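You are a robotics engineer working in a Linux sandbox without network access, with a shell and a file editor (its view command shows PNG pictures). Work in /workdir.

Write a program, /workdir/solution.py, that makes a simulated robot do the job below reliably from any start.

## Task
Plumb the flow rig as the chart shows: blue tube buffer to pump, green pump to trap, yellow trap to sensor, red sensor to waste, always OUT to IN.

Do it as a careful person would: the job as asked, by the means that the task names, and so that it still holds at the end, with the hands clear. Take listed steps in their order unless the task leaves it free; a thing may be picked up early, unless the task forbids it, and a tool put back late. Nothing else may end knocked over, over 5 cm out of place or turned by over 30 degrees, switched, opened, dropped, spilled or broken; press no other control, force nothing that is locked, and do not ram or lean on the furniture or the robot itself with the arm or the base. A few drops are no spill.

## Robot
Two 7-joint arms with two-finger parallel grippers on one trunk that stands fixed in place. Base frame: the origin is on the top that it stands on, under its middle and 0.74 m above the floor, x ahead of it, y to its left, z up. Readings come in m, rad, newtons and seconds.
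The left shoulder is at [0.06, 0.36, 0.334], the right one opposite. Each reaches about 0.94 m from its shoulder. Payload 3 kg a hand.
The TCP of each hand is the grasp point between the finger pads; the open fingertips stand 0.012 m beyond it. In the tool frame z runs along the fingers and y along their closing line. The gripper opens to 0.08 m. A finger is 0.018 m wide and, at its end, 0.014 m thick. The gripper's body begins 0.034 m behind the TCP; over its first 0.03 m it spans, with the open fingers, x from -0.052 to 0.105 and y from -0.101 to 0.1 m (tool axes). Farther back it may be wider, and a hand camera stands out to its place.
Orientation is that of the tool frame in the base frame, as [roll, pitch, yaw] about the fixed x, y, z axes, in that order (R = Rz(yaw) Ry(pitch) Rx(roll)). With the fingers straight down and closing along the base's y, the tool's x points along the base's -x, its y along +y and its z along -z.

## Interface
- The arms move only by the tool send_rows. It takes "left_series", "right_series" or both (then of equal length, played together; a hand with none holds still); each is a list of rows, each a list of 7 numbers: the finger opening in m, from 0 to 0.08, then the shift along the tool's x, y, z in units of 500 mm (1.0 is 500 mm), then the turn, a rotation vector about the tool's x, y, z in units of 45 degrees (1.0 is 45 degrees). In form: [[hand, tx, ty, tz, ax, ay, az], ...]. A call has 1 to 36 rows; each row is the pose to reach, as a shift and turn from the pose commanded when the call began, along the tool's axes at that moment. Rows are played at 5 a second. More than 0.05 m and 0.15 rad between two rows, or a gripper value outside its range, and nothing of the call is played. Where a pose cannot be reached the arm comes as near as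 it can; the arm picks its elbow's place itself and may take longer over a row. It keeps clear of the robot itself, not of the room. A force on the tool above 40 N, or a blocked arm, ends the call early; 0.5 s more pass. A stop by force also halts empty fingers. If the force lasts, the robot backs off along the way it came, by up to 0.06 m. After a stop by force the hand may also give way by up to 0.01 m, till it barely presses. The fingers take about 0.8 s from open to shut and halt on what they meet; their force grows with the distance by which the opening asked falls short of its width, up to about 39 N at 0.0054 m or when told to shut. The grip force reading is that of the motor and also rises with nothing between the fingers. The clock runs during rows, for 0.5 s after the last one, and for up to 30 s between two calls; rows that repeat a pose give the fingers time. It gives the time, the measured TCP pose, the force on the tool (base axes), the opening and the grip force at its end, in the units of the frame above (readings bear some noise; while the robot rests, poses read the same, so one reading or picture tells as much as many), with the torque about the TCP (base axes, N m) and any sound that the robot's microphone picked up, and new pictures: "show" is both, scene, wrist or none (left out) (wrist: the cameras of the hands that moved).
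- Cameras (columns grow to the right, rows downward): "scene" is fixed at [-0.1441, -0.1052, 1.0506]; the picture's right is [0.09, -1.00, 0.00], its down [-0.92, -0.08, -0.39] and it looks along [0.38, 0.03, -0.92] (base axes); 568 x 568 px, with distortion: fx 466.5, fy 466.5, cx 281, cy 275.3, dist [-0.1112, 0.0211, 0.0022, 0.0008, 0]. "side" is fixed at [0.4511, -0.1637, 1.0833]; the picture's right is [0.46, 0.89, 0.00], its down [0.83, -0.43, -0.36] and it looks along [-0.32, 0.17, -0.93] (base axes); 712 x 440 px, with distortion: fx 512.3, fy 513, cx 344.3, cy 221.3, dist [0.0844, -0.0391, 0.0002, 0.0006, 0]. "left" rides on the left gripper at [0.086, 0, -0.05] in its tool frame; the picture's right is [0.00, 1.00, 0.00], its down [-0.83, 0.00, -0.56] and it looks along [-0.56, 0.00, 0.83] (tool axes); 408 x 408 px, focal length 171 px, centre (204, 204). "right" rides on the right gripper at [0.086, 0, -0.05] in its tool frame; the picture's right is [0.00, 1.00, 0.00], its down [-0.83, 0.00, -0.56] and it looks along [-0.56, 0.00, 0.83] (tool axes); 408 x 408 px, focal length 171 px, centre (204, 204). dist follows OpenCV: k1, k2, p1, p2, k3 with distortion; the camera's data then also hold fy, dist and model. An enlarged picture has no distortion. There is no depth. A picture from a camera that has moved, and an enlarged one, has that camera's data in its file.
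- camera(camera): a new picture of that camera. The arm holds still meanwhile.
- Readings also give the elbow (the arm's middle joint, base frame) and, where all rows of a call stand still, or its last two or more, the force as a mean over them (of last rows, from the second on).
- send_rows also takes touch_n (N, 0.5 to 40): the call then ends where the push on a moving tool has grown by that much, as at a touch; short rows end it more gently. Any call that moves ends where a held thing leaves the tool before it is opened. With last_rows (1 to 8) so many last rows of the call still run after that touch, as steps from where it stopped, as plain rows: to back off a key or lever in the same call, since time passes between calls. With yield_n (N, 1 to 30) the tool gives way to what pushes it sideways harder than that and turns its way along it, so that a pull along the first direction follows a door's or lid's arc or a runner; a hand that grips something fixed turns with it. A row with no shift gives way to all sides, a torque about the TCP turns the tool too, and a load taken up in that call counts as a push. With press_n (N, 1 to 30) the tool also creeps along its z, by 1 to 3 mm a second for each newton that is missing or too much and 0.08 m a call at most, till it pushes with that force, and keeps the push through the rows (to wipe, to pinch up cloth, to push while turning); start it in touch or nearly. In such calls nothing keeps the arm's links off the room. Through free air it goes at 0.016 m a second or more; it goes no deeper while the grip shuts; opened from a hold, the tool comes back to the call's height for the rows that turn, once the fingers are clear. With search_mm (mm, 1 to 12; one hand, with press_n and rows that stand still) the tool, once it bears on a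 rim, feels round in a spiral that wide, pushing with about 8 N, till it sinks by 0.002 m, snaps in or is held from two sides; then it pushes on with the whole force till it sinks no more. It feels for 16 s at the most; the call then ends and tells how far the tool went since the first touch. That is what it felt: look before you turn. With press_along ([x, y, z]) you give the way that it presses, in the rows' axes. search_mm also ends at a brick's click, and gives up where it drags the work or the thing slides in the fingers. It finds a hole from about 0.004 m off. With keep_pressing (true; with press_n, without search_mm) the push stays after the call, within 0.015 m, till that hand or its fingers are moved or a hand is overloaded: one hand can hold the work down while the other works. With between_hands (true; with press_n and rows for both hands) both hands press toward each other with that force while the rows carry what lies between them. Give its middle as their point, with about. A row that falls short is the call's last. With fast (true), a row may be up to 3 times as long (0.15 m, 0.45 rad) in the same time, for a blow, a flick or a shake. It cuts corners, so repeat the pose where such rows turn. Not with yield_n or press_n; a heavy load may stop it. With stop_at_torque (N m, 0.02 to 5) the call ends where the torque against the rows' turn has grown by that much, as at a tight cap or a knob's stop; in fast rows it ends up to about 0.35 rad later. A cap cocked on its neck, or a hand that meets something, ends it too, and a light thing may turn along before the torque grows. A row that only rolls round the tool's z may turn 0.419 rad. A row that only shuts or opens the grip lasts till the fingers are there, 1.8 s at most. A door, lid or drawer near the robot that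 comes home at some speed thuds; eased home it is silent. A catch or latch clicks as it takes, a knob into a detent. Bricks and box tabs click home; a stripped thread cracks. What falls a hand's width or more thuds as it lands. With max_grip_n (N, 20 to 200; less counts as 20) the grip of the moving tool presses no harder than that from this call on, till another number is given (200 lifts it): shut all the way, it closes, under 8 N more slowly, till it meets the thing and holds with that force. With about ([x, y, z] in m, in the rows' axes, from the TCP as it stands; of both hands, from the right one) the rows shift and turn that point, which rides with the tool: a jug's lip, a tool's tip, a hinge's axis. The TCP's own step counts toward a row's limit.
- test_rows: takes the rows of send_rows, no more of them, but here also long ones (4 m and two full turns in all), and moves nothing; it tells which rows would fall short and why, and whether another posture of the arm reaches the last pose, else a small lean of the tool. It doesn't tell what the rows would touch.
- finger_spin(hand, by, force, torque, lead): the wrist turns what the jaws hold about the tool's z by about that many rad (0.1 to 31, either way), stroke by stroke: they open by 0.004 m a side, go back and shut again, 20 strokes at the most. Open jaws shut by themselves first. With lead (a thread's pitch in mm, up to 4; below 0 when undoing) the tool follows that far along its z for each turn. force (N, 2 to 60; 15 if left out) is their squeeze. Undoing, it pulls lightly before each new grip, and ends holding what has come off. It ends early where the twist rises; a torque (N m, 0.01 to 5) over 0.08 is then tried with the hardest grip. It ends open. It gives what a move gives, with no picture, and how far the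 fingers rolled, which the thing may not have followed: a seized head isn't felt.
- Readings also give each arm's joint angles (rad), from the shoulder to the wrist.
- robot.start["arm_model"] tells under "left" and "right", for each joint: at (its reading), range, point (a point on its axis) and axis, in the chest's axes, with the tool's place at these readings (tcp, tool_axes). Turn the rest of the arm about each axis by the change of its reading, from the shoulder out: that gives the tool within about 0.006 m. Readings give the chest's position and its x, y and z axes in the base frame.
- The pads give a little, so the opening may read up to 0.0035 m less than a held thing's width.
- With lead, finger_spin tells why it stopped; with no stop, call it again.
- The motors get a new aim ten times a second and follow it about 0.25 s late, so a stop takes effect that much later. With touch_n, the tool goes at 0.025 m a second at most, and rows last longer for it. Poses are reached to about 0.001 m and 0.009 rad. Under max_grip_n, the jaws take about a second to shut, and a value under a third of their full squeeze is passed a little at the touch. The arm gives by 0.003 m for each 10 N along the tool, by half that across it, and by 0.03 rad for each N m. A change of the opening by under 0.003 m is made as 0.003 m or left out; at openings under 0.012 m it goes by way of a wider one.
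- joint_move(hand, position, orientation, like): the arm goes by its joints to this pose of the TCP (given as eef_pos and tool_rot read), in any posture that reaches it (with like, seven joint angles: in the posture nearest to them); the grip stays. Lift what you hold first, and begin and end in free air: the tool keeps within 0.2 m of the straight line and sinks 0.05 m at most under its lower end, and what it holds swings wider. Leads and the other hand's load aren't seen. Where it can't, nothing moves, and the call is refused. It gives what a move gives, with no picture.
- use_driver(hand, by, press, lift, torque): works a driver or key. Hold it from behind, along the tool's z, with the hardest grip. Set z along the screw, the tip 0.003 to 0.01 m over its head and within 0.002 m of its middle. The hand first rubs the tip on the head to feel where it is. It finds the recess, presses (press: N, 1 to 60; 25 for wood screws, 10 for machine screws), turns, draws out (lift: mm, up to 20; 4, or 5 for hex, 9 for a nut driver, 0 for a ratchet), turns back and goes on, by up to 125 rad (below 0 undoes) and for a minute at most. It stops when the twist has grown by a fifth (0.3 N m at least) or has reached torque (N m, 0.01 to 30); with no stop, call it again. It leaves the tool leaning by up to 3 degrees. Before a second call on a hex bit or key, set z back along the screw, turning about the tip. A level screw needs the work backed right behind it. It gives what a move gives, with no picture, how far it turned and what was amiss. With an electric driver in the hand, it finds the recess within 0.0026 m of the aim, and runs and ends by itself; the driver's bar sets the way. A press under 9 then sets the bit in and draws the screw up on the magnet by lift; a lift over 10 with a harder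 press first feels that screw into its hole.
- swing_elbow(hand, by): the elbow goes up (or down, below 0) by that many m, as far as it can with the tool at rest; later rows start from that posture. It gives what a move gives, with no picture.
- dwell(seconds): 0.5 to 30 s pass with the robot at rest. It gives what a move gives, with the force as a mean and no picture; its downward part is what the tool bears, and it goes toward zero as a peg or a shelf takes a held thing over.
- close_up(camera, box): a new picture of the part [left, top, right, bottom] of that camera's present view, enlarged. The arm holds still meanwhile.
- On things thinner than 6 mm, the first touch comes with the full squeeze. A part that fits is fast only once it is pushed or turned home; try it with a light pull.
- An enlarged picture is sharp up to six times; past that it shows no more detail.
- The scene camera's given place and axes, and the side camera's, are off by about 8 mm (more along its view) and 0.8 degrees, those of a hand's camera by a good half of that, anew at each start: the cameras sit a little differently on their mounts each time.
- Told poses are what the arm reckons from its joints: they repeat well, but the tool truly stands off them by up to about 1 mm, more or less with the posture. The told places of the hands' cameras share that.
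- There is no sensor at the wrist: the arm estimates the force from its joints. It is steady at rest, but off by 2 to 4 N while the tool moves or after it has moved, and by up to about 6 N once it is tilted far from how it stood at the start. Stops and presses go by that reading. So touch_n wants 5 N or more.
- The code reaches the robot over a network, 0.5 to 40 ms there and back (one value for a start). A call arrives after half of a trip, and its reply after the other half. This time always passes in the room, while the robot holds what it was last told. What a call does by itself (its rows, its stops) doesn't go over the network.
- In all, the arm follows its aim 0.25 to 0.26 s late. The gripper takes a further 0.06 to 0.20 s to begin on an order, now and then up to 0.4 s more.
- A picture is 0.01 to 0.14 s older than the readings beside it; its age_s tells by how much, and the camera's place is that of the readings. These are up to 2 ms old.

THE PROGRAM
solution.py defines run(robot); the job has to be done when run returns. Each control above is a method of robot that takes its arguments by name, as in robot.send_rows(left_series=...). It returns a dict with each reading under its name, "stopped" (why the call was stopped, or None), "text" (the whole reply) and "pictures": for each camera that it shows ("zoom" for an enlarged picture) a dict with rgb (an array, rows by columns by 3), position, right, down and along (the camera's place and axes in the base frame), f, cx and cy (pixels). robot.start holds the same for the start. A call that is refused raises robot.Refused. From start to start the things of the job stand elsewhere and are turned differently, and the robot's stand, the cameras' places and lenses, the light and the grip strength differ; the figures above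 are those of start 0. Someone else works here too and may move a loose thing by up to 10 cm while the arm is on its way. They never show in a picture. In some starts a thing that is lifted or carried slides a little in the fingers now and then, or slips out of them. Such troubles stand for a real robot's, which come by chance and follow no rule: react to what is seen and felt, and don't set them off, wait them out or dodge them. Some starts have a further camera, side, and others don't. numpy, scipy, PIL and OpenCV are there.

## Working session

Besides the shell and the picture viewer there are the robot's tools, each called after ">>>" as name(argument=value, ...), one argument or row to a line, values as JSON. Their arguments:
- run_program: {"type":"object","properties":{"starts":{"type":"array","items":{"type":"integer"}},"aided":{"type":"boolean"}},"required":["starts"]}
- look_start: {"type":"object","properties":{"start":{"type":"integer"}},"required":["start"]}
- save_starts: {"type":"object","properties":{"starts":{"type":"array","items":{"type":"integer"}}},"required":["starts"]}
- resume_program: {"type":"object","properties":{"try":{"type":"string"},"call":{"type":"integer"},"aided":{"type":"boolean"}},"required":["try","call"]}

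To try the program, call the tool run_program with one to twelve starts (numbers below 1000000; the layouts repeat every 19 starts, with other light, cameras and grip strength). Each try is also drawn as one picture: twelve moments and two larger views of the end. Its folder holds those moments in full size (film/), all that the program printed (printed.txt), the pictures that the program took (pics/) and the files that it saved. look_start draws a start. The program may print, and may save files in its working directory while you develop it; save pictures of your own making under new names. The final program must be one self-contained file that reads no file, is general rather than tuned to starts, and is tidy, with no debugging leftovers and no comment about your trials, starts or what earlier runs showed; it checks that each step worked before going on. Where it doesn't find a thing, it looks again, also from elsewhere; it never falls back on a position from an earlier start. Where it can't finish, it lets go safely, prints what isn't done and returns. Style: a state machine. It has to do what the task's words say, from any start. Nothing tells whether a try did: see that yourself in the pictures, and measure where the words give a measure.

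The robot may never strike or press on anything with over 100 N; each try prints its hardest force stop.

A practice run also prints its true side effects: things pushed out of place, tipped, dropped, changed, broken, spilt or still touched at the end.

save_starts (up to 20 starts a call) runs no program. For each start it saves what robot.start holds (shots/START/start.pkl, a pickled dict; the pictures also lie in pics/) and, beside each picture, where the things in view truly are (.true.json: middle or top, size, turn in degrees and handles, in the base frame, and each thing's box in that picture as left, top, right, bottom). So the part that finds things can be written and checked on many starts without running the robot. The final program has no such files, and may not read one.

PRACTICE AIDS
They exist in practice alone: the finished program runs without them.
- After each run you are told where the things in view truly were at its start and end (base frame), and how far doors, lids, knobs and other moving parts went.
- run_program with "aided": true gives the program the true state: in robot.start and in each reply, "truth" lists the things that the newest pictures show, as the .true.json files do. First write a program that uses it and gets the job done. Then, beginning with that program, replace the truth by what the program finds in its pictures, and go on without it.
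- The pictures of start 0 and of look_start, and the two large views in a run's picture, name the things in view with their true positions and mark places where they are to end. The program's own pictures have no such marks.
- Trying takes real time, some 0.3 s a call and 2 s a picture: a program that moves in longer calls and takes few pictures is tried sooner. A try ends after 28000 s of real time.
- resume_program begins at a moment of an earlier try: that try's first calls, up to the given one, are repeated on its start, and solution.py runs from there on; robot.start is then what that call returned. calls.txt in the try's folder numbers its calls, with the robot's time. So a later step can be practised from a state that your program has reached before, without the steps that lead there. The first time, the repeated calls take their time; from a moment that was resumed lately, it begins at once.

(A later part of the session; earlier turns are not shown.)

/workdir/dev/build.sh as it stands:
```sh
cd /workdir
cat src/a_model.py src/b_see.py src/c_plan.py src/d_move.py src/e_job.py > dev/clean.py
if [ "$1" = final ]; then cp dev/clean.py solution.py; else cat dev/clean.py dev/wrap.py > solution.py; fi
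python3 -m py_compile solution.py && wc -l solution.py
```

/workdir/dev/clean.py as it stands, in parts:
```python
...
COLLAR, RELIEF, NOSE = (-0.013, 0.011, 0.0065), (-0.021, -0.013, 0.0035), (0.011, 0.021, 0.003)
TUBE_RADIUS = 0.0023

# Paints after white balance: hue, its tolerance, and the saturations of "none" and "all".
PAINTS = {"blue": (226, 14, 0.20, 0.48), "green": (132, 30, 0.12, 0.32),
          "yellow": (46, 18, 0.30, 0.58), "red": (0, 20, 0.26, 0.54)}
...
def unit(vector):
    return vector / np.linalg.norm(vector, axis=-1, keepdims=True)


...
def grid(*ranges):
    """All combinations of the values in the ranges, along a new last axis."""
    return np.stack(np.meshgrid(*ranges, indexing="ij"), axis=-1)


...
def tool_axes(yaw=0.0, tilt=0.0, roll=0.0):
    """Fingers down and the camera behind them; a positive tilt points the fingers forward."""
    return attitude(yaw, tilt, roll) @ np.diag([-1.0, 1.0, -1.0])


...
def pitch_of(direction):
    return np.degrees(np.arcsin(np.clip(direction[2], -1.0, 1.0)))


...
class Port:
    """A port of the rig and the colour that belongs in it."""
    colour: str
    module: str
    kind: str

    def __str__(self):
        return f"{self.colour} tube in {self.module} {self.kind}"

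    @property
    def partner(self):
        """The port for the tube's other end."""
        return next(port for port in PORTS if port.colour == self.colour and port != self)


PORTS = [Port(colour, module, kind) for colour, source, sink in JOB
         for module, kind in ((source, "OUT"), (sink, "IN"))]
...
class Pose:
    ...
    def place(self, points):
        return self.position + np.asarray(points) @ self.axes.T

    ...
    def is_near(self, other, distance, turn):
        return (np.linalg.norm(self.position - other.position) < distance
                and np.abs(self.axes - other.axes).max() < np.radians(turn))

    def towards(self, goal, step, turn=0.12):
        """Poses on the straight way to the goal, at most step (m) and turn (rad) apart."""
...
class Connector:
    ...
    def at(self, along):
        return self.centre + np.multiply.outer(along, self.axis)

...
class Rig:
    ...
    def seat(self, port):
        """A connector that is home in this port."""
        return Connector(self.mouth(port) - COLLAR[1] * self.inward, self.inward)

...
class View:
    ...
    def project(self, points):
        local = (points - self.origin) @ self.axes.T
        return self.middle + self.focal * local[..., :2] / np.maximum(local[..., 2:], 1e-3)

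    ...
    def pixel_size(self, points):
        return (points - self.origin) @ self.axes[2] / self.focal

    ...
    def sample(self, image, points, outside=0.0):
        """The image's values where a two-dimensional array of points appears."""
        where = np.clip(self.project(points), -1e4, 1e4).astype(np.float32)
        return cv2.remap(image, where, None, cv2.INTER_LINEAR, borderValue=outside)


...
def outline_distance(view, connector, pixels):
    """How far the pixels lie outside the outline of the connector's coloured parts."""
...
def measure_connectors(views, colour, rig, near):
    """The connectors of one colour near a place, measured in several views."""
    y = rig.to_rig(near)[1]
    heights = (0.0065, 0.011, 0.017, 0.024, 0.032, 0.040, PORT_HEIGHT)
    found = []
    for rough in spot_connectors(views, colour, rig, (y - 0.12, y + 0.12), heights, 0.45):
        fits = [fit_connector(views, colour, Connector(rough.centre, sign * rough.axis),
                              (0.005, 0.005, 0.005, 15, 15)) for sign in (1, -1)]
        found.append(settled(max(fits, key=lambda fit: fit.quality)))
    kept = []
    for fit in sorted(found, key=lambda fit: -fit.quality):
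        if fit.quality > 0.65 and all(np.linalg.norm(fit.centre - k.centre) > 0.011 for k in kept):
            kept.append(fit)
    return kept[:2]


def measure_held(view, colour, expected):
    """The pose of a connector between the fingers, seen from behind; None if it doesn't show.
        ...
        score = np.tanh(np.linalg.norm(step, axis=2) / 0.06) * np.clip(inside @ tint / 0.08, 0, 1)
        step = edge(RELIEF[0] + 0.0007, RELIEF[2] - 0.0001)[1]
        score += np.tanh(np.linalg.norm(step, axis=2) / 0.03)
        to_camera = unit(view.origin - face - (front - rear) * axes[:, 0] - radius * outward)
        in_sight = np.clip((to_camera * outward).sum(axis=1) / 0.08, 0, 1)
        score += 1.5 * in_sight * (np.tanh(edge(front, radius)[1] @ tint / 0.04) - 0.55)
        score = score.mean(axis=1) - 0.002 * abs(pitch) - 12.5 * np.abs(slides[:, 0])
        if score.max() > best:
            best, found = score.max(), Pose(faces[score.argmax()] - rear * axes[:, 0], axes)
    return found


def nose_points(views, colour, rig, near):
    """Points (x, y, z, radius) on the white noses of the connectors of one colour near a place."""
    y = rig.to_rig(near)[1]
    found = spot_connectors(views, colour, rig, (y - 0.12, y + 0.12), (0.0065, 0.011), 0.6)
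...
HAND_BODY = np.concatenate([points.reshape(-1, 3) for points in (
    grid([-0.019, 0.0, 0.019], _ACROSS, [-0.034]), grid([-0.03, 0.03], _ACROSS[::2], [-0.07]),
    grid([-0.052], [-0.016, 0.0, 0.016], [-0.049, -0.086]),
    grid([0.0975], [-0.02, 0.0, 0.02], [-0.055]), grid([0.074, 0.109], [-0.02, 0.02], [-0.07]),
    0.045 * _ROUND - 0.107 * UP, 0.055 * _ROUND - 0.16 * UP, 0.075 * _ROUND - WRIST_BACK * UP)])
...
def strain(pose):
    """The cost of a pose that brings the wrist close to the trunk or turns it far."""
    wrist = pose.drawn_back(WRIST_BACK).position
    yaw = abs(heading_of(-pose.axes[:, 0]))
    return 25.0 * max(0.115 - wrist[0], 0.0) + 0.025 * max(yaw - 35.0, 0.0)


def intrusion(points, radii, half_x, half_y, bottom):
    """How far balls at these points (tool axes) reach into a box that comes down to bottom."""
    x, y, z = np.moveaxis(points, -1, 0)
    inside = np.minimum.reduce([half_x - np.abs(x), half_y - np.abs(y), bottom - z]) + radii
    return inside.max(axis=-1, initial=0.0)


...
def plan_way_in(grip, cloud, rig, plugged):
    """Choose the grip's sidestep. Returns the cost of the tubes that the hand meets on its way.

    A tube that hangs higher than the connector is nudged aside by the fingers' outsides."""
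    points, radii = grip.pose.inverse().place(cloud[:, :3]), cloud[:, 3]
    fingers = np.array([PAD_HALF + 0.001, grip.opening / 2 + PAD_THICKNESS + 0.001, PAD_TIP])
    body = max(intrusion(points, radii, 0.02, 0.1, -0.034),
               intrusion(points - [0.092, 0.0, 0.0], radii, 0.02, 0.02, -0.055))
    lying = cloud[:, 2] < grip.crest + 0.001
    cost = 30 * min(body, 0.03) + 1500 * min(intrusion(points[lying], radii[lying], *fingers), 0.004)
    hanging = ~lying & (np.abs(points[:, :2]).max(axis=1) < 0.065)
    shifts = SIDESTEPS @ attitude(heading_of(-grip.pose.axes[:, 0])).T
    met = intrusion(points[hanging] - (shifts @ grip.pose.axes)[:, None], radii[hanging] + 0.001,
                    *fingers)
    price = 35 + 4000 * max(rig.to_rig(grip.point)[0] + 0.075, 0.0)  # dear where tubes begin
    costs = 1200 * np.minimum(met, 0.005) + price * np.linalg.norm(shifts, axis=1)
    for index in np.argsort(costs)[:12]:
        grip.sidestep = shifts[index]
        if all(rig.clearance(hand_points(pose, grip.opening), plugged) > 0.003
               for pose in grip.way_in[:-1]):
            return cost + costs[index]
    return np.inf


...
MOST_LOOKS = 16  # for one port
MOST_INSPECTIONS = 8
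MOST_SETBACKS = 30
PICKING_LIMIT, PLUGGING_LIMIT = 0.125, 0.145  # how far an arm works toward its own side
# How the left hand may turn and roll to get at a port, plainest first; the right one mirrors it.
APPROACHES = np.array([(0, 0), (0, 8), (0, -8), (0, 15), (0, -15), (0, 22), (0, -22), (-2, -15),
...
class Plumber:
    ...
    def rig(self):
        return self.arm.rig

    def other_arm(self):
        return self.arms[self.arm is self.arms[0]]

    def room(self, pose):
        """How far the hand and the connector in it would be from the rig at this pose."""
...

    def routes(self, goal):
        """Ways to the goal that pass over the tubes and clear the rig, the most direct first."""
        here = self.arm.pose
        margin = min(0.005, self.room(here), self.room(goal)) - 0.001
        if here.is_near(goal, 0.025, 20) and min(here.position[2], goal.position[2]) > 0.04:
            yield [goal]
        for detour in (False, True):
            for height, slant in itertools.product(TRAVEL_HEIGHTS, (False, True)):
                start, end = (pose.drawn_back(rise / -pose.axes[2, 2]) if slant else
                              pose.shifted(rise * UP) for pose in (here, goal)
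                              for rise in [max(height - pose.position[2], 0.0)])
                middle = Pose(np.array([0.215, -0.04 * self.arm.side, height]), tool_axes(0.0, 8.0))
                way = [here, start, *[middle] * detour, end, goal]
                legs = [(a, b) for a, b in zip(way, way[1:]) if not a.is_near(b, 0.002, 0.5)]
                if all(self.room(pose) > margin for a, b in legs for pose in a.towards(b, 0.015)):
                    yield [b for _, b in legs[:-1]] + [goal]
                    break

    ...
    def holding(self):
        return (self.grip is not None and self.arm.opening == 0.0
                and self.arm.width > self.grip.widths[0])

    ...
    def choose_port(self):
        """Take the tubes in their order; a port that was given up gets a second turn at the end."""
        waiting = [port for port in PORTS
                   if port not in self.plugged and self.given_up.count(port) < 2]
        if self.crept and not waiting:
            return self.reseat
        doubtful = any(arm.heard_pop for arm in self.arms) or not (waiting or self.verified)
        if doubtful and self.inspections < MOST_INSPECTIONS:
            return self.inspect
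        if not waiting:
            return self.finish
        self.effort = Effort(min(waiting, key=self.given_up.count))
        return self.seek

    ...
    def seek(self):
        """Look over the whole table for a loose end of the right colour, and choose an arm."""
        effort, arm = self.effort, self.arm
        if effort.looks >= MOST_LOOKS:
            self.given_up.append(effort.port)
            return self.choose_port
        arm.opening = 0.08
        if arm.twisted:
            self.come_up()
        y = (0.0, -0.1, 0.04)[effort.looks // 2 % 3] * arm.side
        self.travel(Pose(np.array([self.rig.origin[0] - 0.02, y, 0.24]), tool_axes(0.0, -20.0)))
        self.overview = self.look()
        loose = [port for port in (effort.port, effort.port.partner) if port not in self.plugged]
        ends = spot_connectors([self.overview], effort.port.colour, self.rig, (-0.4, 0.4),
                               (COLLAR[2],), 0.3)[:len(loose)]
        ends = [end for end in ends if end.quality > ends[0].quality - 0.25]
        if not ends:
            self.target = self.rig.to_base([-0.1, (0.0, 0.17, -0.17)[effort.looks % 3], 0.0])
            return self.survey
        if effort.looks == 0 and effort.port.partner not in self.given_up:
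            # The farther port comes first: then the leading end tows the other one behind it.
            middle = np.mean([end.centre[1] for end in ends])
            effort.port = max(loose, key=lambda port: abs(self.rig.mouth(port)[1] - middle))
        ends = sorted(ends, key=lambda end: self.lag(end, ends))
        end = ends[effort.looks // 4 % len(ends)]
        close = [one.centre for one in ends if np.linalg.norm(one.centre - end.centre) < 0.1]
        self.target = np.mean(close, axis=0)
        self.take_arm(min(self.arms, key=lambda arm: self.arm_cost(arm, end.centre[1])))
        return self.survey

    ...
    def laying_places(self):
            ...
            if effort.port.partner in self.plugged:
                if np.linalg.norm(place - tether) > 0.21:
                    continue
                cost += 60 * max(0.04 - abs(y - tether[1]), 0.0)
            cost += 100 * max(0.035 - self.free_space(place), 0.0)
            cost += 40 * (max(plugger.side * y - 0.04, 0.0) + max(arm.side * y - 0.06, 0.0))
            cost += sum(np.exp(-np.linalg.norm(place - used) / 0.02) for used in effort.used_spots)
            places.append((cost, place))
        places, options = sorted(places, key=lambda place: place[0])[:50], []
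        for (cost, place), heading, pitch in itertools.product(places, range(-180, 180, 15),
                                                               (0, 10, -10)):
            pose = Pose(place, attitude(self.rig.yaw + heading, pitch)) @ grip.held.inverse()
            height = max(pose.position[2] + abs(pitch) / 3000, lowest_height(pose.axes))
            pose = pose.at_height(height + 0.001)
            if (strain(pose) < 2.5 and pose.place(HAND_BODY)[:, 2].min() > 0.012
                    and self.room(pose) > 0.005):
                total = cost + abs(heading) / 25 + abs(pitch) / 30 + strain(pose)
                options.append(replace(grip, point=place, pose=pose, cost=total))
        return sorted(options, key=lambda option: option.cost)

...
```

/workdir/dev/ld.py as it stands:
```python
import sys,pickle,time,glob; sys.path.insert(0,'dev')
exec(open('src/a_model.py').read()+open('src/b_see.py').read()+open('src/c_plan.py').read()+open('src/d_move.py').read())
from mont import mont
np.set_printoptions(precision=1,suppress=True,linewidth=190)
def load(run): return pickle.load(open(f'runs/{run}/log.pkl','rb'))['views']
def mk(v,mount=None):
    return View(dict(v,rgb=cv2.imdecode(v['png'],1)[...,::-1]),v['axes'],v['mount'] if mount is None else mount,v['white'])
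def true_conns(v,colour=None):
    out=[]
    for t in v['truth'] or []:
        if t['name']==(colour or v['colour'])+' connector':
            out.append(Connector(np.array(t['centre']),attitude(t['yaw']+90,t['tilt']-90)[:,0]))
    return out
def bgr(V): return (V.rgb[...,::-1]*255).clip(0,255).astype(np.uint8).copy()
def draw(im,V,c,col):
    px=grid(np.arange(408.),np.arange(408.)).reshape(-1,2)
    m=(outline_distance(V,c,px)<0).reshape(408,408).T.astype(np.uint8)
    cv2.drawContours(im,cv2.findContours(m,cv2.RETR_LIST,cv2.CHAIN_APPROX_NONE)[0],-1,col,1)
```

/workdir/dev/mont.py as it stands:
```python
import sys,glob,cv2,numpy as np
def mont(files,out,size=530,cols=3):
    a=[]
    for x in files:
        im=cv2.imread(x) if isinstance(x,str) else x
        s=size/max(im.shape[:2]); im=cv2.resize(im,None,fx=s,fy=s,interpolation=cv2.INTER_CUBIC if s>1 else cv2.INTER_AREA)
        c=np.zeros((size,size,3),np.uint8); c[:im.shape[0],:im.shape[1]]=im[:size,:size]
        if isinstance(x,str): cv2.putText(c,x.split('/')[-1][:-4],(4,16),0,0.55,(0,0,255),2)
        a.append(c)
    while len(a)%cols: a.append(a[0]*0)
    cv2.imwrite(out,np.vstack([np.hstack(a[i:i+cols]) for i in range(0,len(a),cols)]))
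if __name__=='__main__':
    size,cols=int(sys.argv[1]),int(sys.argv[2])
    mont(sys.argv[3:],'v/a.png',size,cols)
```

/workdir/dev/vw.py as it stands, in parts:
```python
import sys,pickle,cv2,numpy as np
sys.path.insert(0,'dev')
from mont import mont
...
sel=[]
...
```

View /workdir/v/a.png

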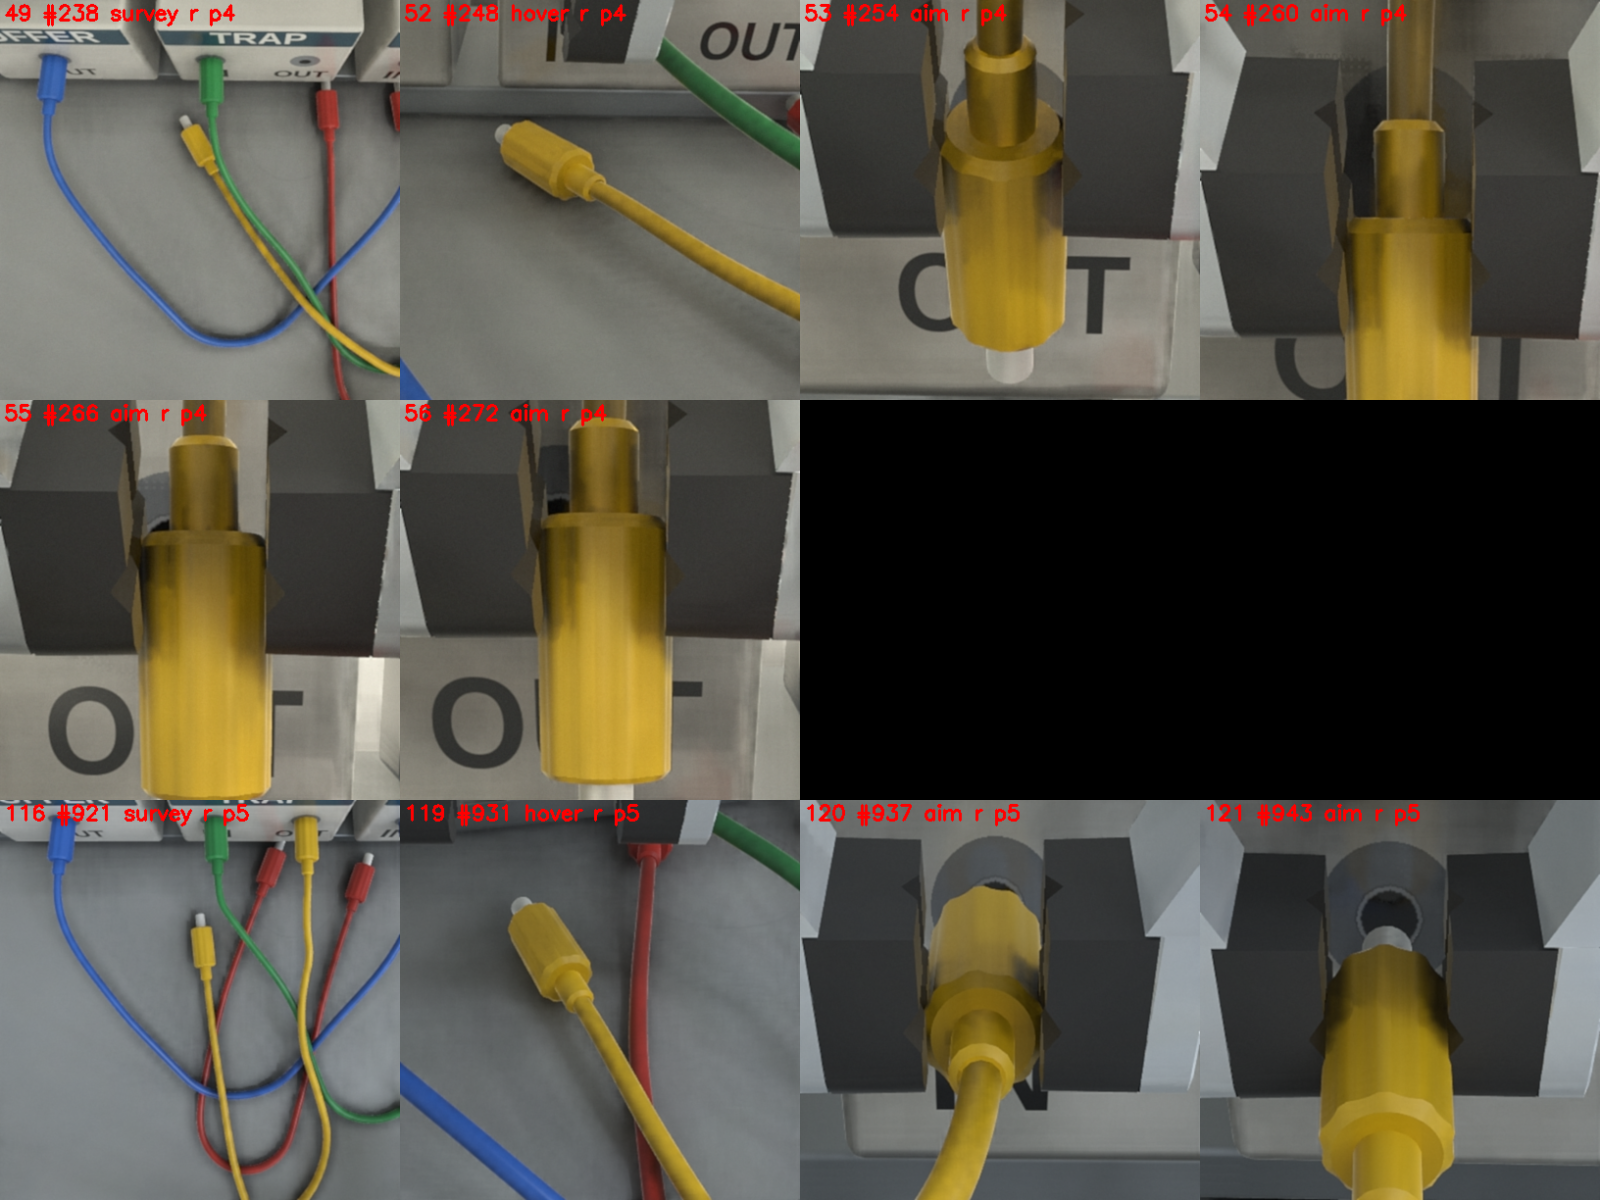

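```bash
cd /workdir && cat > dev/sub.py <<'E'
def sub(f,a,b):
    f=f if '/' in f else 'src/'+{'a':'a_model','b':'b_see','c':'c_plan','d':'d_move','e':'e_job'}[f]+'.py'
    s=open(f).read(); assert s.count(a)==1,(f,a,s.count(a)); open(f,'w').write(s.replace(a,b))
E
python3 - <<'E'
exec(open('dev/sub.py').read())
sub('a','TUBE_RADIUS = 0.0023\n','TUBE_RADIUS, TUBE_LENGTH = 0.0023, 0.36\n')
sub('b','''            best, found = score.max(), Pose(faces[score.argmax()] - rear * axes[:, 0], axes)
    return found
''','''            best, found = score.max(), Pose(faces[score.argmax()] - rear * axes[:, 0], axes)
    if found is None:
        return None
    # Below the rear rim only the thin tube may show; a collar there has swung down or slid back.
    below = found.place(grid([rear], [-0.0045, 0.0, 0.0045], [-0.0085, -0.0105])[0])
    return found if (view.sample(smooth, below) @ tint).min() < 0.06 else None
''')
sub('b','''    kept = []
    for fit in sorted(found, key=lambda fit: -fit.quality):
        if fit.quality > 0.65 and all(np.linalg.norm(fit.centre - k.centre) > 0.011 for k in kept):
            kept.append(fit)
''','''    kept = []
    for fit in sorted(found, key=lambda fit: -fit.quality):
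        sight = unit(fit.centre - views[0].origin)
        apart = [np.linalg.norm(np.cross(fit.centre - one.centre, sight)) for one in kept]
        if fit.quality > 0.65 and min(apart, default=1.0) > 0.011:
            kept.append(fit)
''')
sub('c','''    cost = 30 * min(body, 0.03) + 1500 * min(intrusion(points[lying], radii[lying], *fingers), 0.004)
''','''    tips = intrusion(points[lying], radii[lying], *fingers)
    cost = 30 * min(body, 0.03) + 1500 * min(tips, 0.004)
''')
sub('e','''    def routes(self, goal):
        """Ways to the goal that pass over the tubes and clear the rig, the most direct first."""
        here = self.arm.pose
        margin = min(0.005, self.room(here), self.room(goal)) - 0.001
''','''    def slack(self, pose):
        """The length of tube to spare between the hand at this pose and the end that is plugged."""
        if not self.holding() or self.effort.port.partner not in self.plugged:
            return np.inf
        held, stub = min(self.grip.spot, RELIEF[0]), 0.03  # the tube leaves each hold straight
        tail = (pose @ self.grip.held).place([held - stub, 0.0, 0.0])
        root = self.rig.seat(self.effort.port.partner).at(RELIEF[0] - stub)
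        return TUBE_LENGTH + held + RELIEF[0] - 2 * stub - np.linalg.norm(tail - root)

    def routes(self, goal):
        """Ways to the goal that pass over the tubes and clear the rig, the most direct first."""
        here = self.arm.pose
        margin = min(0.005, self.room(here), self.room(goal)) - 0.001
        spare = min(0.0, self.slack(here), self.slack(goal)) - 0.015
''')
sub('e','''        for detour in (False, True):
''','''        for detour in DETOURS:
''')
sub('e','''                middle = Pose(np.array([0.215, -0.04 * self.arm.side, height]), tool_axes(0.0, 8.0))
                way = [here, start, *[middle] * detour, end, goal]
                legs = [(a, b) for a, b in zip(way, way[1:]) if not a.is_near(b, 0.002, 0.5)]
                if all(self.room(pose) > margin for a, b in legs for pose in a.towards(b, 0.015)):
''','''                middle = [Pose(np.array([x, y * self.arm.side, height]), tool_axes(0.0, tilt))
                          for x, y, tilt in detour]
                way = [here, start, *middle, end, goal]
                legs = [(a, b) for a, b in zip(way, way[1:]) if not a.is_near(b, 0.002, 0.5)]
                if all(self.room(pose) > margin and self.slack(pose) > spare
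                       for a, b in legs for pose in a.towards(b, 0.015)):
''')
sub('e','''# How the left hand may turn''','''# Places (x, y, tilt) by way of which the left hand may travel; leaning back unwinds the arm.
DETOURS = ([], [(0.215, -0.04, 8.0)], [(0.22, -0.04, -10.0)])
# How the left hand may turn''')
sub('e','''            if (strain(pose) < 2.5 and pose.place(HAND_BODY)[:, 2].min() > 0.012
                    and self.room(pose) > 0.005):
''','''            if (strain(pose) < 2.5 and pose.place(HAND_BODY)[:, 2].min() > 0.012
                    and self.slack(pose) > spare and self.room(pose) > 0.005):
''')
sub('e','''        places, options = sorted(places, key=lambda place: place[0])[:50], []
''','''        places, options = sorted(places, key=lambda place: place[0])[:50], []
        spare = min(0.015, self.slack(arm.pose) + 0.02)
''')
sub('e','''        if self.crept and not waiting:
            return self.reseat
        doubtful = any(arm.heard_pop for arm in self.arms) or not (waiting or self.verified)
        if doubtful and self.inspections < MOST_INSPECTIONS:
            return self.inspect
''','''        if self.crept and not waiting:
            return self.reseat
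        if self.popped or not (waiting or self.verified or self.inspections >= MOST_INSPECTIONS):
            return self.inspect
''')
sub('e','''        effort, arm = self.effort, self.arm
        if effort.looks >= MOST_LOOKS:
''','''        effort, arm = self.effort, self.arm
        if self.popped:
            return self.inspect
        if effort.looks >= MOST_LOOKS:
''')
sub('e','''    def other_arm(self):
''','''    @property
    def popped(self):
        """Whether a connector was heard to come out since the last inspection."""
        return any(arm.heard_pop for arm in self.arms) and self.inspections < MOST_INSPECTIONS

    def other_arm(self):
''')
sub('e','MOST_INSPECTIONS = 8','MOST_INSPECTIONS = 12')
E
cat > dev/t8.py <<'E'
exec(open('dev/ld.py').read())
import os
for run in sys.argv[1:]:
    L=load(run); out=[]
    for i,v in enumerate(L):
        if v['state']!='aim': continue
        V=mk(v); ex=Pose(v['pos'],v['axes'])@Pose(*v['held']); p=measure_held(V,v['colour'],ex)
        t=min(true_conns(v),key=lambda c:np.linalg.norm(c.centre-ex.position))
        if p is None: out.append(f"{i}:None(true {np.round((t.centre-ex.position)*1000)} {pitch_of(t.axis):.0f})"); continue
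        e=(p.place([0.021,0,0])-t.at(0.021))*1000
        tint = cv2.cvtColor(np.float32([[[PAINTS[v['colour']][0], 1, 1]]]), cv2.COLOR_HSV2RGB)[0, 0]; tint = unit(tint - tint.mean())
        below = p.place(grid([-0.012], [-0.0045, 0.0, 0.0045], [-0.0085, -0.0105])[0])
        out.append(f"{i}:{e[0]:.0f},{e[2]:.1f}/{(V.sample(cv2.GaussianBlur(V.rgb,(0,0),1.5), below) @ tint).min():.2f}")
    print(run,' '.join(out))
E
python3 dev/t8.py 017_start0 017_start3 018_start19 018_start20 018_start21 018_start23
```

```text
017_start0 15:2,0.5/-0.01 21:3,0.1/-0.06 31:1,-0.3/-0.00 37:0,0.4/-0.00 86:0,0.2/-0.00 96:1,0.5/-0.00 112:3,-0.5/0.01 123:1,-0.1/-0.00 134:1,0.1/0.02
017_start3 20:1,0.5/-0.02 26:-1,0.8/-0.01 32:0,0.6/-0.01 38:1,0.5/-0.00 49:0,0.9/0.01 90:-0,0.7/0.01 106:-1,-0.3/-0.00 116:0,0.5/-0.02
018_start19 15:1,0.5/-0.04 21:-0,0.8/-0.01 31:-0,-0.2/-0.00 37:2,-0.4/-0.00 47:1,-0.1/0.01 53:None(true [ 2.  1. -7.] -60) 54:28,26.2/0.00 55:None(true [-9.  0. -8.] -89) 56:None(true [-10.  -0.  -7.] -82) 62:0,1.2/0.00 77:0,-0.3/-0.00 83:4,0.3/0.02
018_start20 15:3,0.6/-0.02 30:4,0.5/-0.02 36:2,0.2/-0.00 42:1,0.2/-0.00 48:2,0.4/0.02 59:2,-0.5/0.01 70:2,-0.2/-0.00 81:1,-0.4/0.02
018_start21 15:-1,-0.1/-0.01 26:2,-0.5/-0.01 32:1,0.1/-0.01 38:-1,0.1/-0.00 49:1,-0.2/-0.00 55:-1,-0.3/0.01 75:0,0.5/-0.00 91:0,1.0/0.02
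018_start23 20:1,0.3/-0.02 30:0,0.6/-0.03 36:1,1.0/-0.00 42:-1,0.7/-0.00 58:-3,-0.1/-0.00 105:2,0.7/0.01 120:-3,0.3/0.02 121:4,-14.0/0.00 122:2,1.1/-0.00 128:0,-0.1/0.02 139:1,0.4/0.01 149:0,0.3/0.02
```

```bash
cd /workdir && python3 - <<'E'
exec(open('dev/sub.py').read())
sub('b','''    if found is None:
        return None
    # Below the rear rim only the thin tube may show; a collar there has swung down or slid back.
    below = found.place(grid([rear], [-0.0045, 0.0, 0.0045], [-0.0085, -0.0105])[0])
    return found if (view.sample(smooth, below) @ tint).min() < 0.06 else None
''','''    return found if found and stray_share(view, smooth @ tint > 0.06, found) < 0.1 else None


def stray_share(view, coloured, pose):
    """The share of the coloured area, thin tubes apart, that a connector at this pose leaves bare."""
    size = view.pixel_size(pose.position)
    disc = cv2.getStructuringElement(cv2.MORPH_ELLIPSE, (int(0.0045 / size) * 2 + 1,) * 2)
    thick = cv2.morphologyEx(coloured.astype(np.uint8), cv2.MORPH_OPEN, disc, borderValue=0)
    pixels = np.argwhere(thick)[::7, ::-1]
    outside = outline_distance(view, Connector(pose.position, pose.axes[:, 0]), pixels) * size
    return np.count_nonzero(outside > 0.0012) / max(len(pixels), 1)
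''')
s=open('dev/t8.py').read()
i=s.index('        below = p'); 
s=s[:i]+'''        out.append(f"{i}:{e[0]:.0f},{e[2]:.1f}/{rec[-1]:.2f}")
    print(run,' '.join(out))
'''
s=s.replace("import os\n","rec=[]; _s=stray_share\ndef stray_share(*a):\n    rec.append(_s(*a)); return 0\n")
open('dev/t8.py','w').write(s)
E
python3 dev/t8.py 017_start0 017_start3 018_start19 018_start20 018_start21 018_start23 $(ls runs | grep -E '^01[356]_' | while read r; do [ -f runs/$r/log.pkl ] && echo $r; done)
```

```text
017_start0 15:2,0.5/0.00 21:3,0.1/0.00 31:1,-0.3/0.00 37:0,0.4/0.00 86:0,0.2/0.00 96:1,0.5/0.00 112:3,-0.5/0.21 123:1,-0.1/0.00 134:1,0.1/0.00
017_start3 20:1,0.5/0.00 26:-1,0.8/0.00 32:0,0.6/0.00 38:1,0.5/0.00 49:0,0.9/0.00 90:-0,0.7/0.00 106:-1,-0.3/0.00 116:0,0.5/0.00
018_start19 15:1,0.5/0.00 21:-0,0.8/0.00 31:-0,-0.2/0.00 37:2,-0.4/0.00 47:1,-0.1/0.00 53:10,34.5/0.69 54:28,26.2/0.22 55:29,31.0/0.48 56:28,27.2/0.46 62:0,1.2/0.00 77:0,-0.3/0.00 83:4,0.3/0.00
018_start20 15:3,0.6/0.00 30:4,0.5/0.00 36:2,0.2/0.00 42:1,0.2/0.00 48:2,0.4/0.00 59:2,-0.5/0.00 70:2,-0.2/0.00 81:1,-0.4/0.00
018_start21 15:-1,-0.1/0.00 26:2,-0.5/0.00 32:1,0.1/0.00 38:-1,0.1/0.00 49:1,-0.2/0.00 55:-1,-0.3/0.00 75:0,0.5/0.00 91:0,1.0/0.00
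018_start23 20:1,0.3/0.00 30:0,0.6/0.00 36:1,1.0/0.00 42:-1,0.7/0.00 58:-3,-0.1/0.00 105:2,0.7/0.00 120:-3,0.3/0.00 121:4,-14.0/0.19 122:2,1.1/0.00 128:0,-0.1/0.00 139:1,0.4/0.00 149:0,0.3/0.00
013_start0 
013_start2 
013_start3 
013_start6 
015_start0 
015_start3 
016_start3 
```

```bash
cd /workdir && python3 dev/vw.py 017_start0 400 2 112 96
```

```text
(no output)
```

View /workdir/v/a.png

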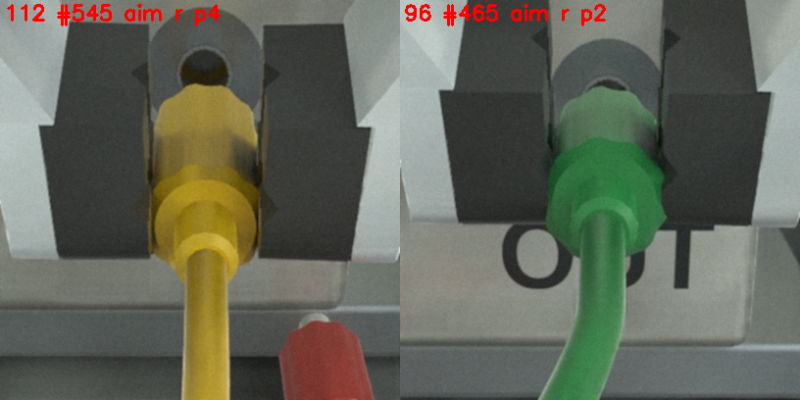

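```bash
cd /workdir && python3 - <<'E'
exec(open('dev/sub.py').read())
sub('b','''stray_share(view, smooth @ tint > 0.06, found) < 0.1''','''stray_share(view, colour, found) < 0.08''')
sub('b','''def stray_share(view, coloured, pose):
    """The share of the coloured area, thin tubes apart, that a connector at this pose leaves bare."""
''','''def stray_share(view, colour, pose):
    """How much of the thick coloured thing between the fingers lies outside a connector's pose."""
''')
sub('b','''    thick = cv2.morphologyEx(coloured.astype(np.uint8), cv2.MORPH_OPEN, disc, borderValue=0)
    pixels = np.argwhere(thick)[::7, ::-1]
''','''    coloured = (view.paints[colour] > 0.4).astype(np.uint8)
    pixels = np.argwhere(cv2.morphologyEx(coloured, cv2.MORPH_OPEN, disc, borderValue=0))[::7, ::-1]
    pixels = pixels[np.abs(pixels[:, 0] - view.project(pose.position)[0]) * size < COLLAR[2]]
''')
E
python3 dev/t8.py 017_start0 018_start19 018_start20 018_start21 018_start23; sh dev/build.sh; awk 'length>100' dev/clean.py
```

```text
017_start0 15:2,0.5/0.00 21:3,0.1/0.00 31:1,-0.3/0.00 37:0,0.4/0.00 86:0,0.2/0.00 96:1,0.5/0.00 112:3,-0.5/0.00 123:1,-0.1/0.00 134:1,0.1/0.00
018_start19 15:1,0.5/0.00 21:-0,0.8/0.00 31:-0,-0.2/0.00 37:2,-0.4/0.00 47:1,-0.1/0.00 53:10,34.5/0.68 54:28,26.2/0.17 55:29,31.0/0.47 56:28,27.2/0.45 62:0,1.2/0.00 77:0,-0.3/0.00 83:4,0.3/0.00
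018_start20 15:3,0.6/0.00 30:4,0.5/0.00 36:2,0.2/0.00 42:1,0.2/0.00 48:2,0.4/0.00 59:2,-0.5/0.00 70:2,-0.2/0.00 81:1,-0.4/0.00
018_start21 15:-1,-0.1/0.00 26:2,-0.5/0.00 32:1,0.1/0.00 38:-1,0.1/0.00 49:1,-0.2/0.00 55:-1,-0.3/0.00 75:0,0.5/0.00 91:0,1.0/0.00
018_start23 20:1,0.3/0.00 30:0,0.6/0.00 36:1,1.0/0.00 42:-1,0.7/0.00 58:-3,-0.1/0.00 105:2,0.7/0.00 120:-3,0.3/0.00 121:4,-14.0/0.21 122:2,1.1/0.00 128:0,-0.1/0.00 139:1,0.4/0.00 149:0,0.3/0.00
1560 solution.py
```

>>> run_program(
  starts=[24,25,26,27,28,29],
  aided=true,
)

```text
start 24: the program ran to its end; ended at 326 s after 614 calls; force stops 0; side effects: none; picture: runs/021_start24/film.png
truly, at the start (base frame, m): yellow tube middle [0.088, 0.118, 0.004]; yellow connector middle [0.179, 0.173, 0.007], turned -73.0 degrees; yellow connector middle [0.195, 0.126, 0.007], turned -73.0 degrees; red tube middle [0.162, 0.117, 0.003]; red connector middle [0.242, 0.188, 0.007], turned -62.0 degrees; red connector middle [0.265, 0.143, 0.007], turned -62.0 degrees; blue tube middle [0.111, -0.078, 0.003]; blue connector middle [0.216, -0.059, 0.007], turned -94.0 degrees; blue connector middle [0.213, -0.109, 0.007], turned -94.0 degrees; green tube middle [0.058, -0.185, 0.003]; green connector middle [0.145, -0.123, 0.007], turned -68.0 degrees; green connector middle [0.164, -0.169, 0.007], turned -68.0 degrees; plumbing chart middle [0.532, -0.051, 0.133], turned -91.0 degrees
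truly, at the end (base frame, m): yellow tube middle [0.088, 0.12, 0.004]; yellow connector middle [0.179, 0.173, 0.007], turned -73.0 degrees; yellow connector middle [0.196, 0.127, 0.007], turned -76.0 degrees; red tube middle [0.162, 0.117, 0.003]; red connector middle [0.242, 0.188, 0.007], turned -62.0 degrees; red connector middle [0.265, 0.143, 0.007], turned -62.0 degrees; blue tube middle [0.179, 0.126, 0.027]; blue connector middle [0.269, 0.224, 0.047], turned -90.0 degrees; blue connector middle [0.269, 0.026, 0.047], turned -90.0 degrees; green tube middle [0.152, 0.08, 0.018]; green connector middle [0.269, 0.138, 0.047], turned -90.0 degrees; green connector middle [0.201, -0.051, 0.007], turned -145.0 degrees; plumbing chart middle [0.532, -0.051, 0.133], turned -91.0 degrees
hover: the hand doesn't get over the connector
hover: the hand doesn't get over the connector
seek: the hand doesn't come up
seek: the hand doesn't come up
seek: the hand doesn't come up
seek: the hand doesn't come up
seek: the hand doesn't come up
seek: the hand doesn't come up
seek: the hand doesn't come up
seek: the hand doesn't come up
seek: the hand doesn't come up
seek: the hand doesn't come up
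seek: the hand doesn't come up
seek: the hand doesn't come up
seek: the hand doesn't come up
seek: the hand doesn't come up
seek: the hand doesn't come up
seek: the hand doesn't come up
seek: the hand doesn't come up
seek: the hand doesn't come up
seek: the hand doesn't come up
seek: the hand doesn't come up
seek: the hand doesn't come up
seek: the hand doesn't come up
seek: the hand doesn't come up
seek: the hand doesn't come up
seek: the hand doesn't come up
seek: the hand doesn't come up
seek: the hand doesn't come up
seek: the hand doesn't come up
finish: the hand doesn't come up
finish: the hand doesn't come up
finish: the hand doesn't come up
finish: the hand doesn't come up
finish: the hand doesn't come up
Not done: green tube in PUMP OUT; yellow tube in TRAP OUT; yellow tube in SENSOR IN; red tube in SENSOR OUT; red tube in WASTE IN
0:svtP 1:svtP 2:svsvsvs!s!s!s!s!s!s!s!s!s!s!s!s!s!s!s!s!s!s!s!s!s!s!s!s!s!s!!!!! 3:sv!sv!svtLvtLs!svtP 4: 5: 6: 7:

start 25: the program ran to its end; ended at 784 s after 818 calls; force stops 0; side effects: none; picture: runs/021_start25/film.png
truly, at the start (base frame, m): yellow tube middle [0.084, 0.117, 0.004]; yellow connector middle [0.157, 0.195, 0.007], turned -57.0 degrees; yellow connector middle [0.185, 0.154, 0.007], turned -59.0 degrees; red tube middle [0.101, 0.074, 0.004]; red connector middle [0.216, 0.074, 0.007], turned -99.0 degrees; red connector middle [0.187, 0.024, 0.007], turned -99.0 degrees; blue tube middle [0.076, -0.106, 0.003]; blue connector middle [0.179, -0.079, 0.007], turned -89.0 degrees; blue connector middle [0.18, -0.129, 0.007], turned -89.0 degrees; green tube middle [0.146, -0.151, 0.003]; green connector middle [0.255, -0.138, 0.007], turned -124.0 degrees; green connector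 middle [0.228, -0.179, 0.007], turned -124.0 degrees; plumbing chart middle [0.519, 0.09, 0.133], turned -94.0 degrees
truly, at the end (base frame, m): yellow tube middle [0.181, 0.011, 0.036]; yellow connector middle [0.269, 0.086, 0.047], turned -90.0 degrees; yellow connector middle [0.269, -0.086, 0.047], turned -90.0 degrees; red tube middle [0.179, -0.186, 0.03]; red connector middle [0.269, -0.138, 0.047], turned 90.0 degrees; red connector middle [0.269, -0.224, 0.047], turned 90.0 degrees; blue tube middle [0.18, 0.128, 0.023]; blue connector middle [0.269, 0.224, 0.047], turned -89.0 degrees; blue connector middle [0.269, 0.026, 0.046], turned -90.0 degrees; green tube middle [0.184, 0.036, 0.025]; green connector middle [0.269, 0.138, 0.047], turned -89.0 degrees; green connector middle [0.269, -0.026, 0.047], turned -90.0 degrees
hover: the hand doesn't get over the connector
carry: stopped in row 5 (left hand): the arm was blocked (arm near the robot's body); the commanded pose is now the measured one
lay_out: stopped in row 2 (left hand): the arm was blocked (arm near the robot's body); the commanded pose is now the measured one
lay_out: the connector slipped out
All four tubes are plugged in.
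0:sv!svtP 1:svtPR 2:svtLsvt!L!svtP 3:svtP 4:svtLsvtLsvtLsvtLvsvsvtLsvtLsvtP 5:svtPRI 6:svtLsvtPI 7:svtsvtsvtL!svtLsvtP

start 26: the program ran to its end; ended at 560 s after 530 calls; force stops 0; side effects: none; picture: runs/021_start26/film.png
truly, at the start (base frame, m): yellow tube middle [0.083, 0.178, 0.003]; yellow connector middle [0.189, 0.176, 0.007], turned -105.0 degrees; yellow connector middle [0.177, 0.128, 0.007], turned -105.0 degrees; red tube middle [0.061, 0.094, 0.003]; red connector middle [0.167, 0.081, 0.007], turned -110.0 degrees; red connector middle [0.149, 0.035, 0.007], turned -111.0 degrees; blue tube middle [0.135, 0.02, 0.003]; blue connector middle [0.239, 0.041, 0.007], turned -92.0 degrees; blue connector middle [0.237, -0.009, 0.007], turned -92.0 degrees; green tube middle [0.131, -0.12, 0.003]; green connector middle [0.228, -0.165, 0.007], turned -128.0 degrees; green connector middle [0.197, -0.204, 0.007], turned -128.0 degrees; plumbing chart middle [0.513, 0.035, 0.133], turned -92.0 degrees
truly, at the end (base frame, m): yellow tube middle [0.177, 0.007, 0.028]; yellow connector middle [0.269, 0.086, 0.047], turned -90.0 degrees; yellow connector middle [0.269, -0.086, 0.047], turned -90.0 degrees; red tube middle [0.169, -0.177, 0.026]; red connector middle [0.269, -0.138, 0.047], turned -90.0 degrees; red connector middle [0.269, -0.224, 0.047], turned -90.0 degrees; blue tube middle [0.18, 0.125, 0.025]; blue connector middle [0.269, 0.224, 0.047], turned -89.0 degrees; blue connector middle [0.269, 0.026, 0.047], turned -90.0 degrees; green tube middle [0.176, 0.049, 0.026]; green connector middle [0.269, 0.138, 0.047], turned -90.0 degrees; green connector middle [0.269, -0.026, 0.047], turned -90.0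 degrees
All four tubes are plugged in.
0:svtP 1:svtP 2:svtP 3:svtPR 4:svtsvtsvtsvsvtLsvtLsvtPRI 5:svtP 6:svtLsvtPI 7:svtLsvtP

start 27: the program ran to its end; ended at 900 s after 897 calls; force stops 1, the hardest at 40 N; side effects: rig green tube is still touched; picture: runs/021_start27/film.png
truly, at the start (base frame, m): yellow tube middle [-0.003, 0.181, 0.003]; yellow connector middle [0.104, 0.18, 0.007], turned -104.0 degrees; yellow connector middle [0.092, 0.131, 0.007], turned -104.0 degrees; red tube middle [0.118, 0.076, 0.003]; red connector middle [0.217, 0.116, 0.007], turned -82.0 degrees; red connector middle [0.225, 0.067, 0.007], turned -82.0 degrees; blue tube middle [0.156, 0.001, 0.003]; blue connector middle [0.262, -0.002, 0.007], turned -105.0 degrees; blue connector middle [0.249, -0.051, 0.007], turned -105.0 degrees; green tube middle [0.052, -0.141, 0.003]; green connector middle [0.159, -0.136, 0.007], turned -101.0 degrees; green connector middle [0.149, -0.185, 0.007], turned -101.0 degrees; plumbing chart middle [0.516, -0.032, 0.133], turned -93.0 degrees
truly, at the end (base frame, m): yellow tube middle [0.153, 0.073, 0.025]; yellow connector middle [0.269, 0.086, 0.047], turned -91.0 degrees; yellow connector middle [0.24, 0.056, 0.009], turned -90.0 degrees; red tube middle [0.125, 0.001, 0.003]; red connector middle [0.194, 0.111, 0.007], turned -46.0 degrees; red connector middle [0.239, -0.037, 0.007], turned -84.0 degrees; blue tube middle [0.182, 0.129, 0.026]; blue connector middle [0.269, 0.224, 0.047], turned -90.0 degrees; blue connector middle [0.268, 0.026, 0.048], turned -90.0 degrees; green tube middle [0.111, 0.04, 0.039]; green connector middle [0.193, 0.005, 0.022], turned 170.0 degrees;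 green connector middle [0.116, 0.091, 0.058], turned -51.0 degrees; plumbing chart middle [0.516, -0.032, 0.133], turned -93.0 degrees
aim: the connector slipped out
DEV LIMIT
0:svtLsvtLsvtLsvtsvsvtLsvtLsvtP 1:svtPsvtLsvtLsvtP 2:svtPsvtsvtLsIsvtLsvtPsvtL 3:svtP 4:svtLvtLsvtLsvtP 5:svtLvtPsvtLsvtPP!svtsII 6: 7:svtLsI

start 28: the program ran to its end; ended at 901 s after 998 calls; force stops 0; side effects: none; picture: runs/021_start28/film.png
truly, at the start (base frame, m): yellow tube middle [0.021, 0.147, 0.005]; yellow connector middle [0.126, 0.165, 0.007], turned -95.0 degrees; yellow connector middle [0.124, 0.117, 0.007], turned -92.0 degrees; red tube middle [0.106, 0.124, 0.003]; red connector middle [0.203, 0.08, 0.007], turned -128.0 degrees; red connector middle [0.172, 0.04, 0.007], turned -128.0 degrees; blue tube middle [0.121, -0.099, 0.003]; blue connector middle [0.195, -0.022, 0.007], turned -57.0 degrees; blue connector middle [0.222, -0.064, 0.007], turned -57.0 degrees; green tube middle [0.078, -0.202, 0.003]; green connector middle [0.185, -0.195, 0.007], turned -100.0 degrees; green connector middle [0.176, -0.244, 0.007], turned -100.0 degrees; plumbing chart middle [0.522, -0.015, 0.133], turned -89.0 degrees
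truly, at the end (base frame, m): yellow tube middle [0.225, 0.042, 0.06]; yellow connector middle [0.266, -0.086, 0.047], turned -90.0 degrees; yellow connector middle [0.267, 0.086, 0.047], turned 74.0 degrees; red tube middle [0.169, -0.182, 0.026]; red connector middle [0.269, -0.138, 0.047], turned -90.0 degrees; red connector middle [0.269, -0.224, 0.047], turned -90.0 degrees; blue tube middle [0.184, 0.133, 0.05]; blue connector middle [0.268, 0.223, 0.047], turned -88.0 degrees; blue connector middle [0.268, 0.027, 0.047], turned -93.0 degrees; green tube middle [0.194, 0.028, 0.046]; green connector middle [0.269, 0.138, 0.047], turned -90.0 degrees; green connector middle [0.268, -0.026, 0.047], turned -89.0 degrees; plumbing chart middle [0.522, -0.015, 0.133], turned -89.0 degrees
aim: the connector slipped out
hover: the hand doesn't get over the connector
aim: stopped in row 12 (left hand): the arm was blocked (arm near the robot's body); the commanded pose is now the measured one
DEV LIMIT
0:svtP 1:svtP 2:svtP 3:svtPR 4:svtP!svtLsvtsvsvtLsvtLvtLsvtLsvtsvtLsvtLsvtLsvsvsvtP 5:svtLsvtLsvtsvtsvtLvtP 6:svtLvtPI 7:sv!svt!LsvtP

start 29: the program ran to its end; ended at 496 s after 478 calls; force stops 2, the hardest at 40 N; side effects: none; picture: runs/021_start29/film.png
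truly, at the start (base frame, m): yellow tube middle [0.155, 0.105, 0.003]; yellow connector middle [0.225, 0.185, 0.007], turned -56.0 degrees; yellow connector middle [0.255, 0.145, 0.007], turned -55.0 degrees; red tube middle [0.072, 0.091, 0.005]; red connector middle [0.177, 0.071, 0.007], turned -110.0 degrees; red connector middle [0.165, 0.057, 0.007], turned -97.0 degrees; blue tube middle [0.123, -0.019, 0.003]; blue connector middle [0.221, -0.057, 0.007], turned -122.0 degrees; blue connector middle [0.195, -0.099, 0.007], turned -127.0 degrees; green tube middle [0.141, -0.197, 0.003]; green connector middle [0.248, -0.203, 0.007], turned -106.0 degrees; green connector middle [0.234, -0.251, 0.007], turned -106.0 degrees; plumbing chart middle [0.514, 0.004, 0.133], turned -90.0 degrees
truly, at the end (base frame, m): yellow tube middle [0.192, 0.005, 0.049]; yellow connector middle [0.269, -0.086, 0.047], turned -90.0 degrees; yellow connector middle [0.269, 0.086, 0.047], turned -89.0 degrees; red tube middle [0.169, -0.182, 0.025]; red connector middle [0.269, -0.138, 0.047], turned -90.0 degrees; red connector middle [0.269, -0.224, 0.047], turned -90.0 degrees; blue tube middle [0.179, 0.12, 0.025]; blue connector middle [0.269, 0.223, 0.047], turned -88.0 degrees; blue connector middle [0.269, 0.026, 0.047], turned -89.0 degrees; green tube middle [0.184, 0.024, 0.04]; green connector middle [0.268, 0.137, 0.047], turned -87.0 degrees; green connector middle [0.269, -0.026, 0.047], turned -90.0 degrees
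reseat: stopped in row 3 (left hand): the force on the tool passed its limit at 40 N (the readings are from after the stop); the commanded pose is now the measured one
All four tubes are plugged in.
0:svtP 1:svtP 2:svtsvtPR!I 3:svtP 4:svsvtLsvtP 5:svtPsvtsvtP 6:svtPI 7:svtLsvtP
```

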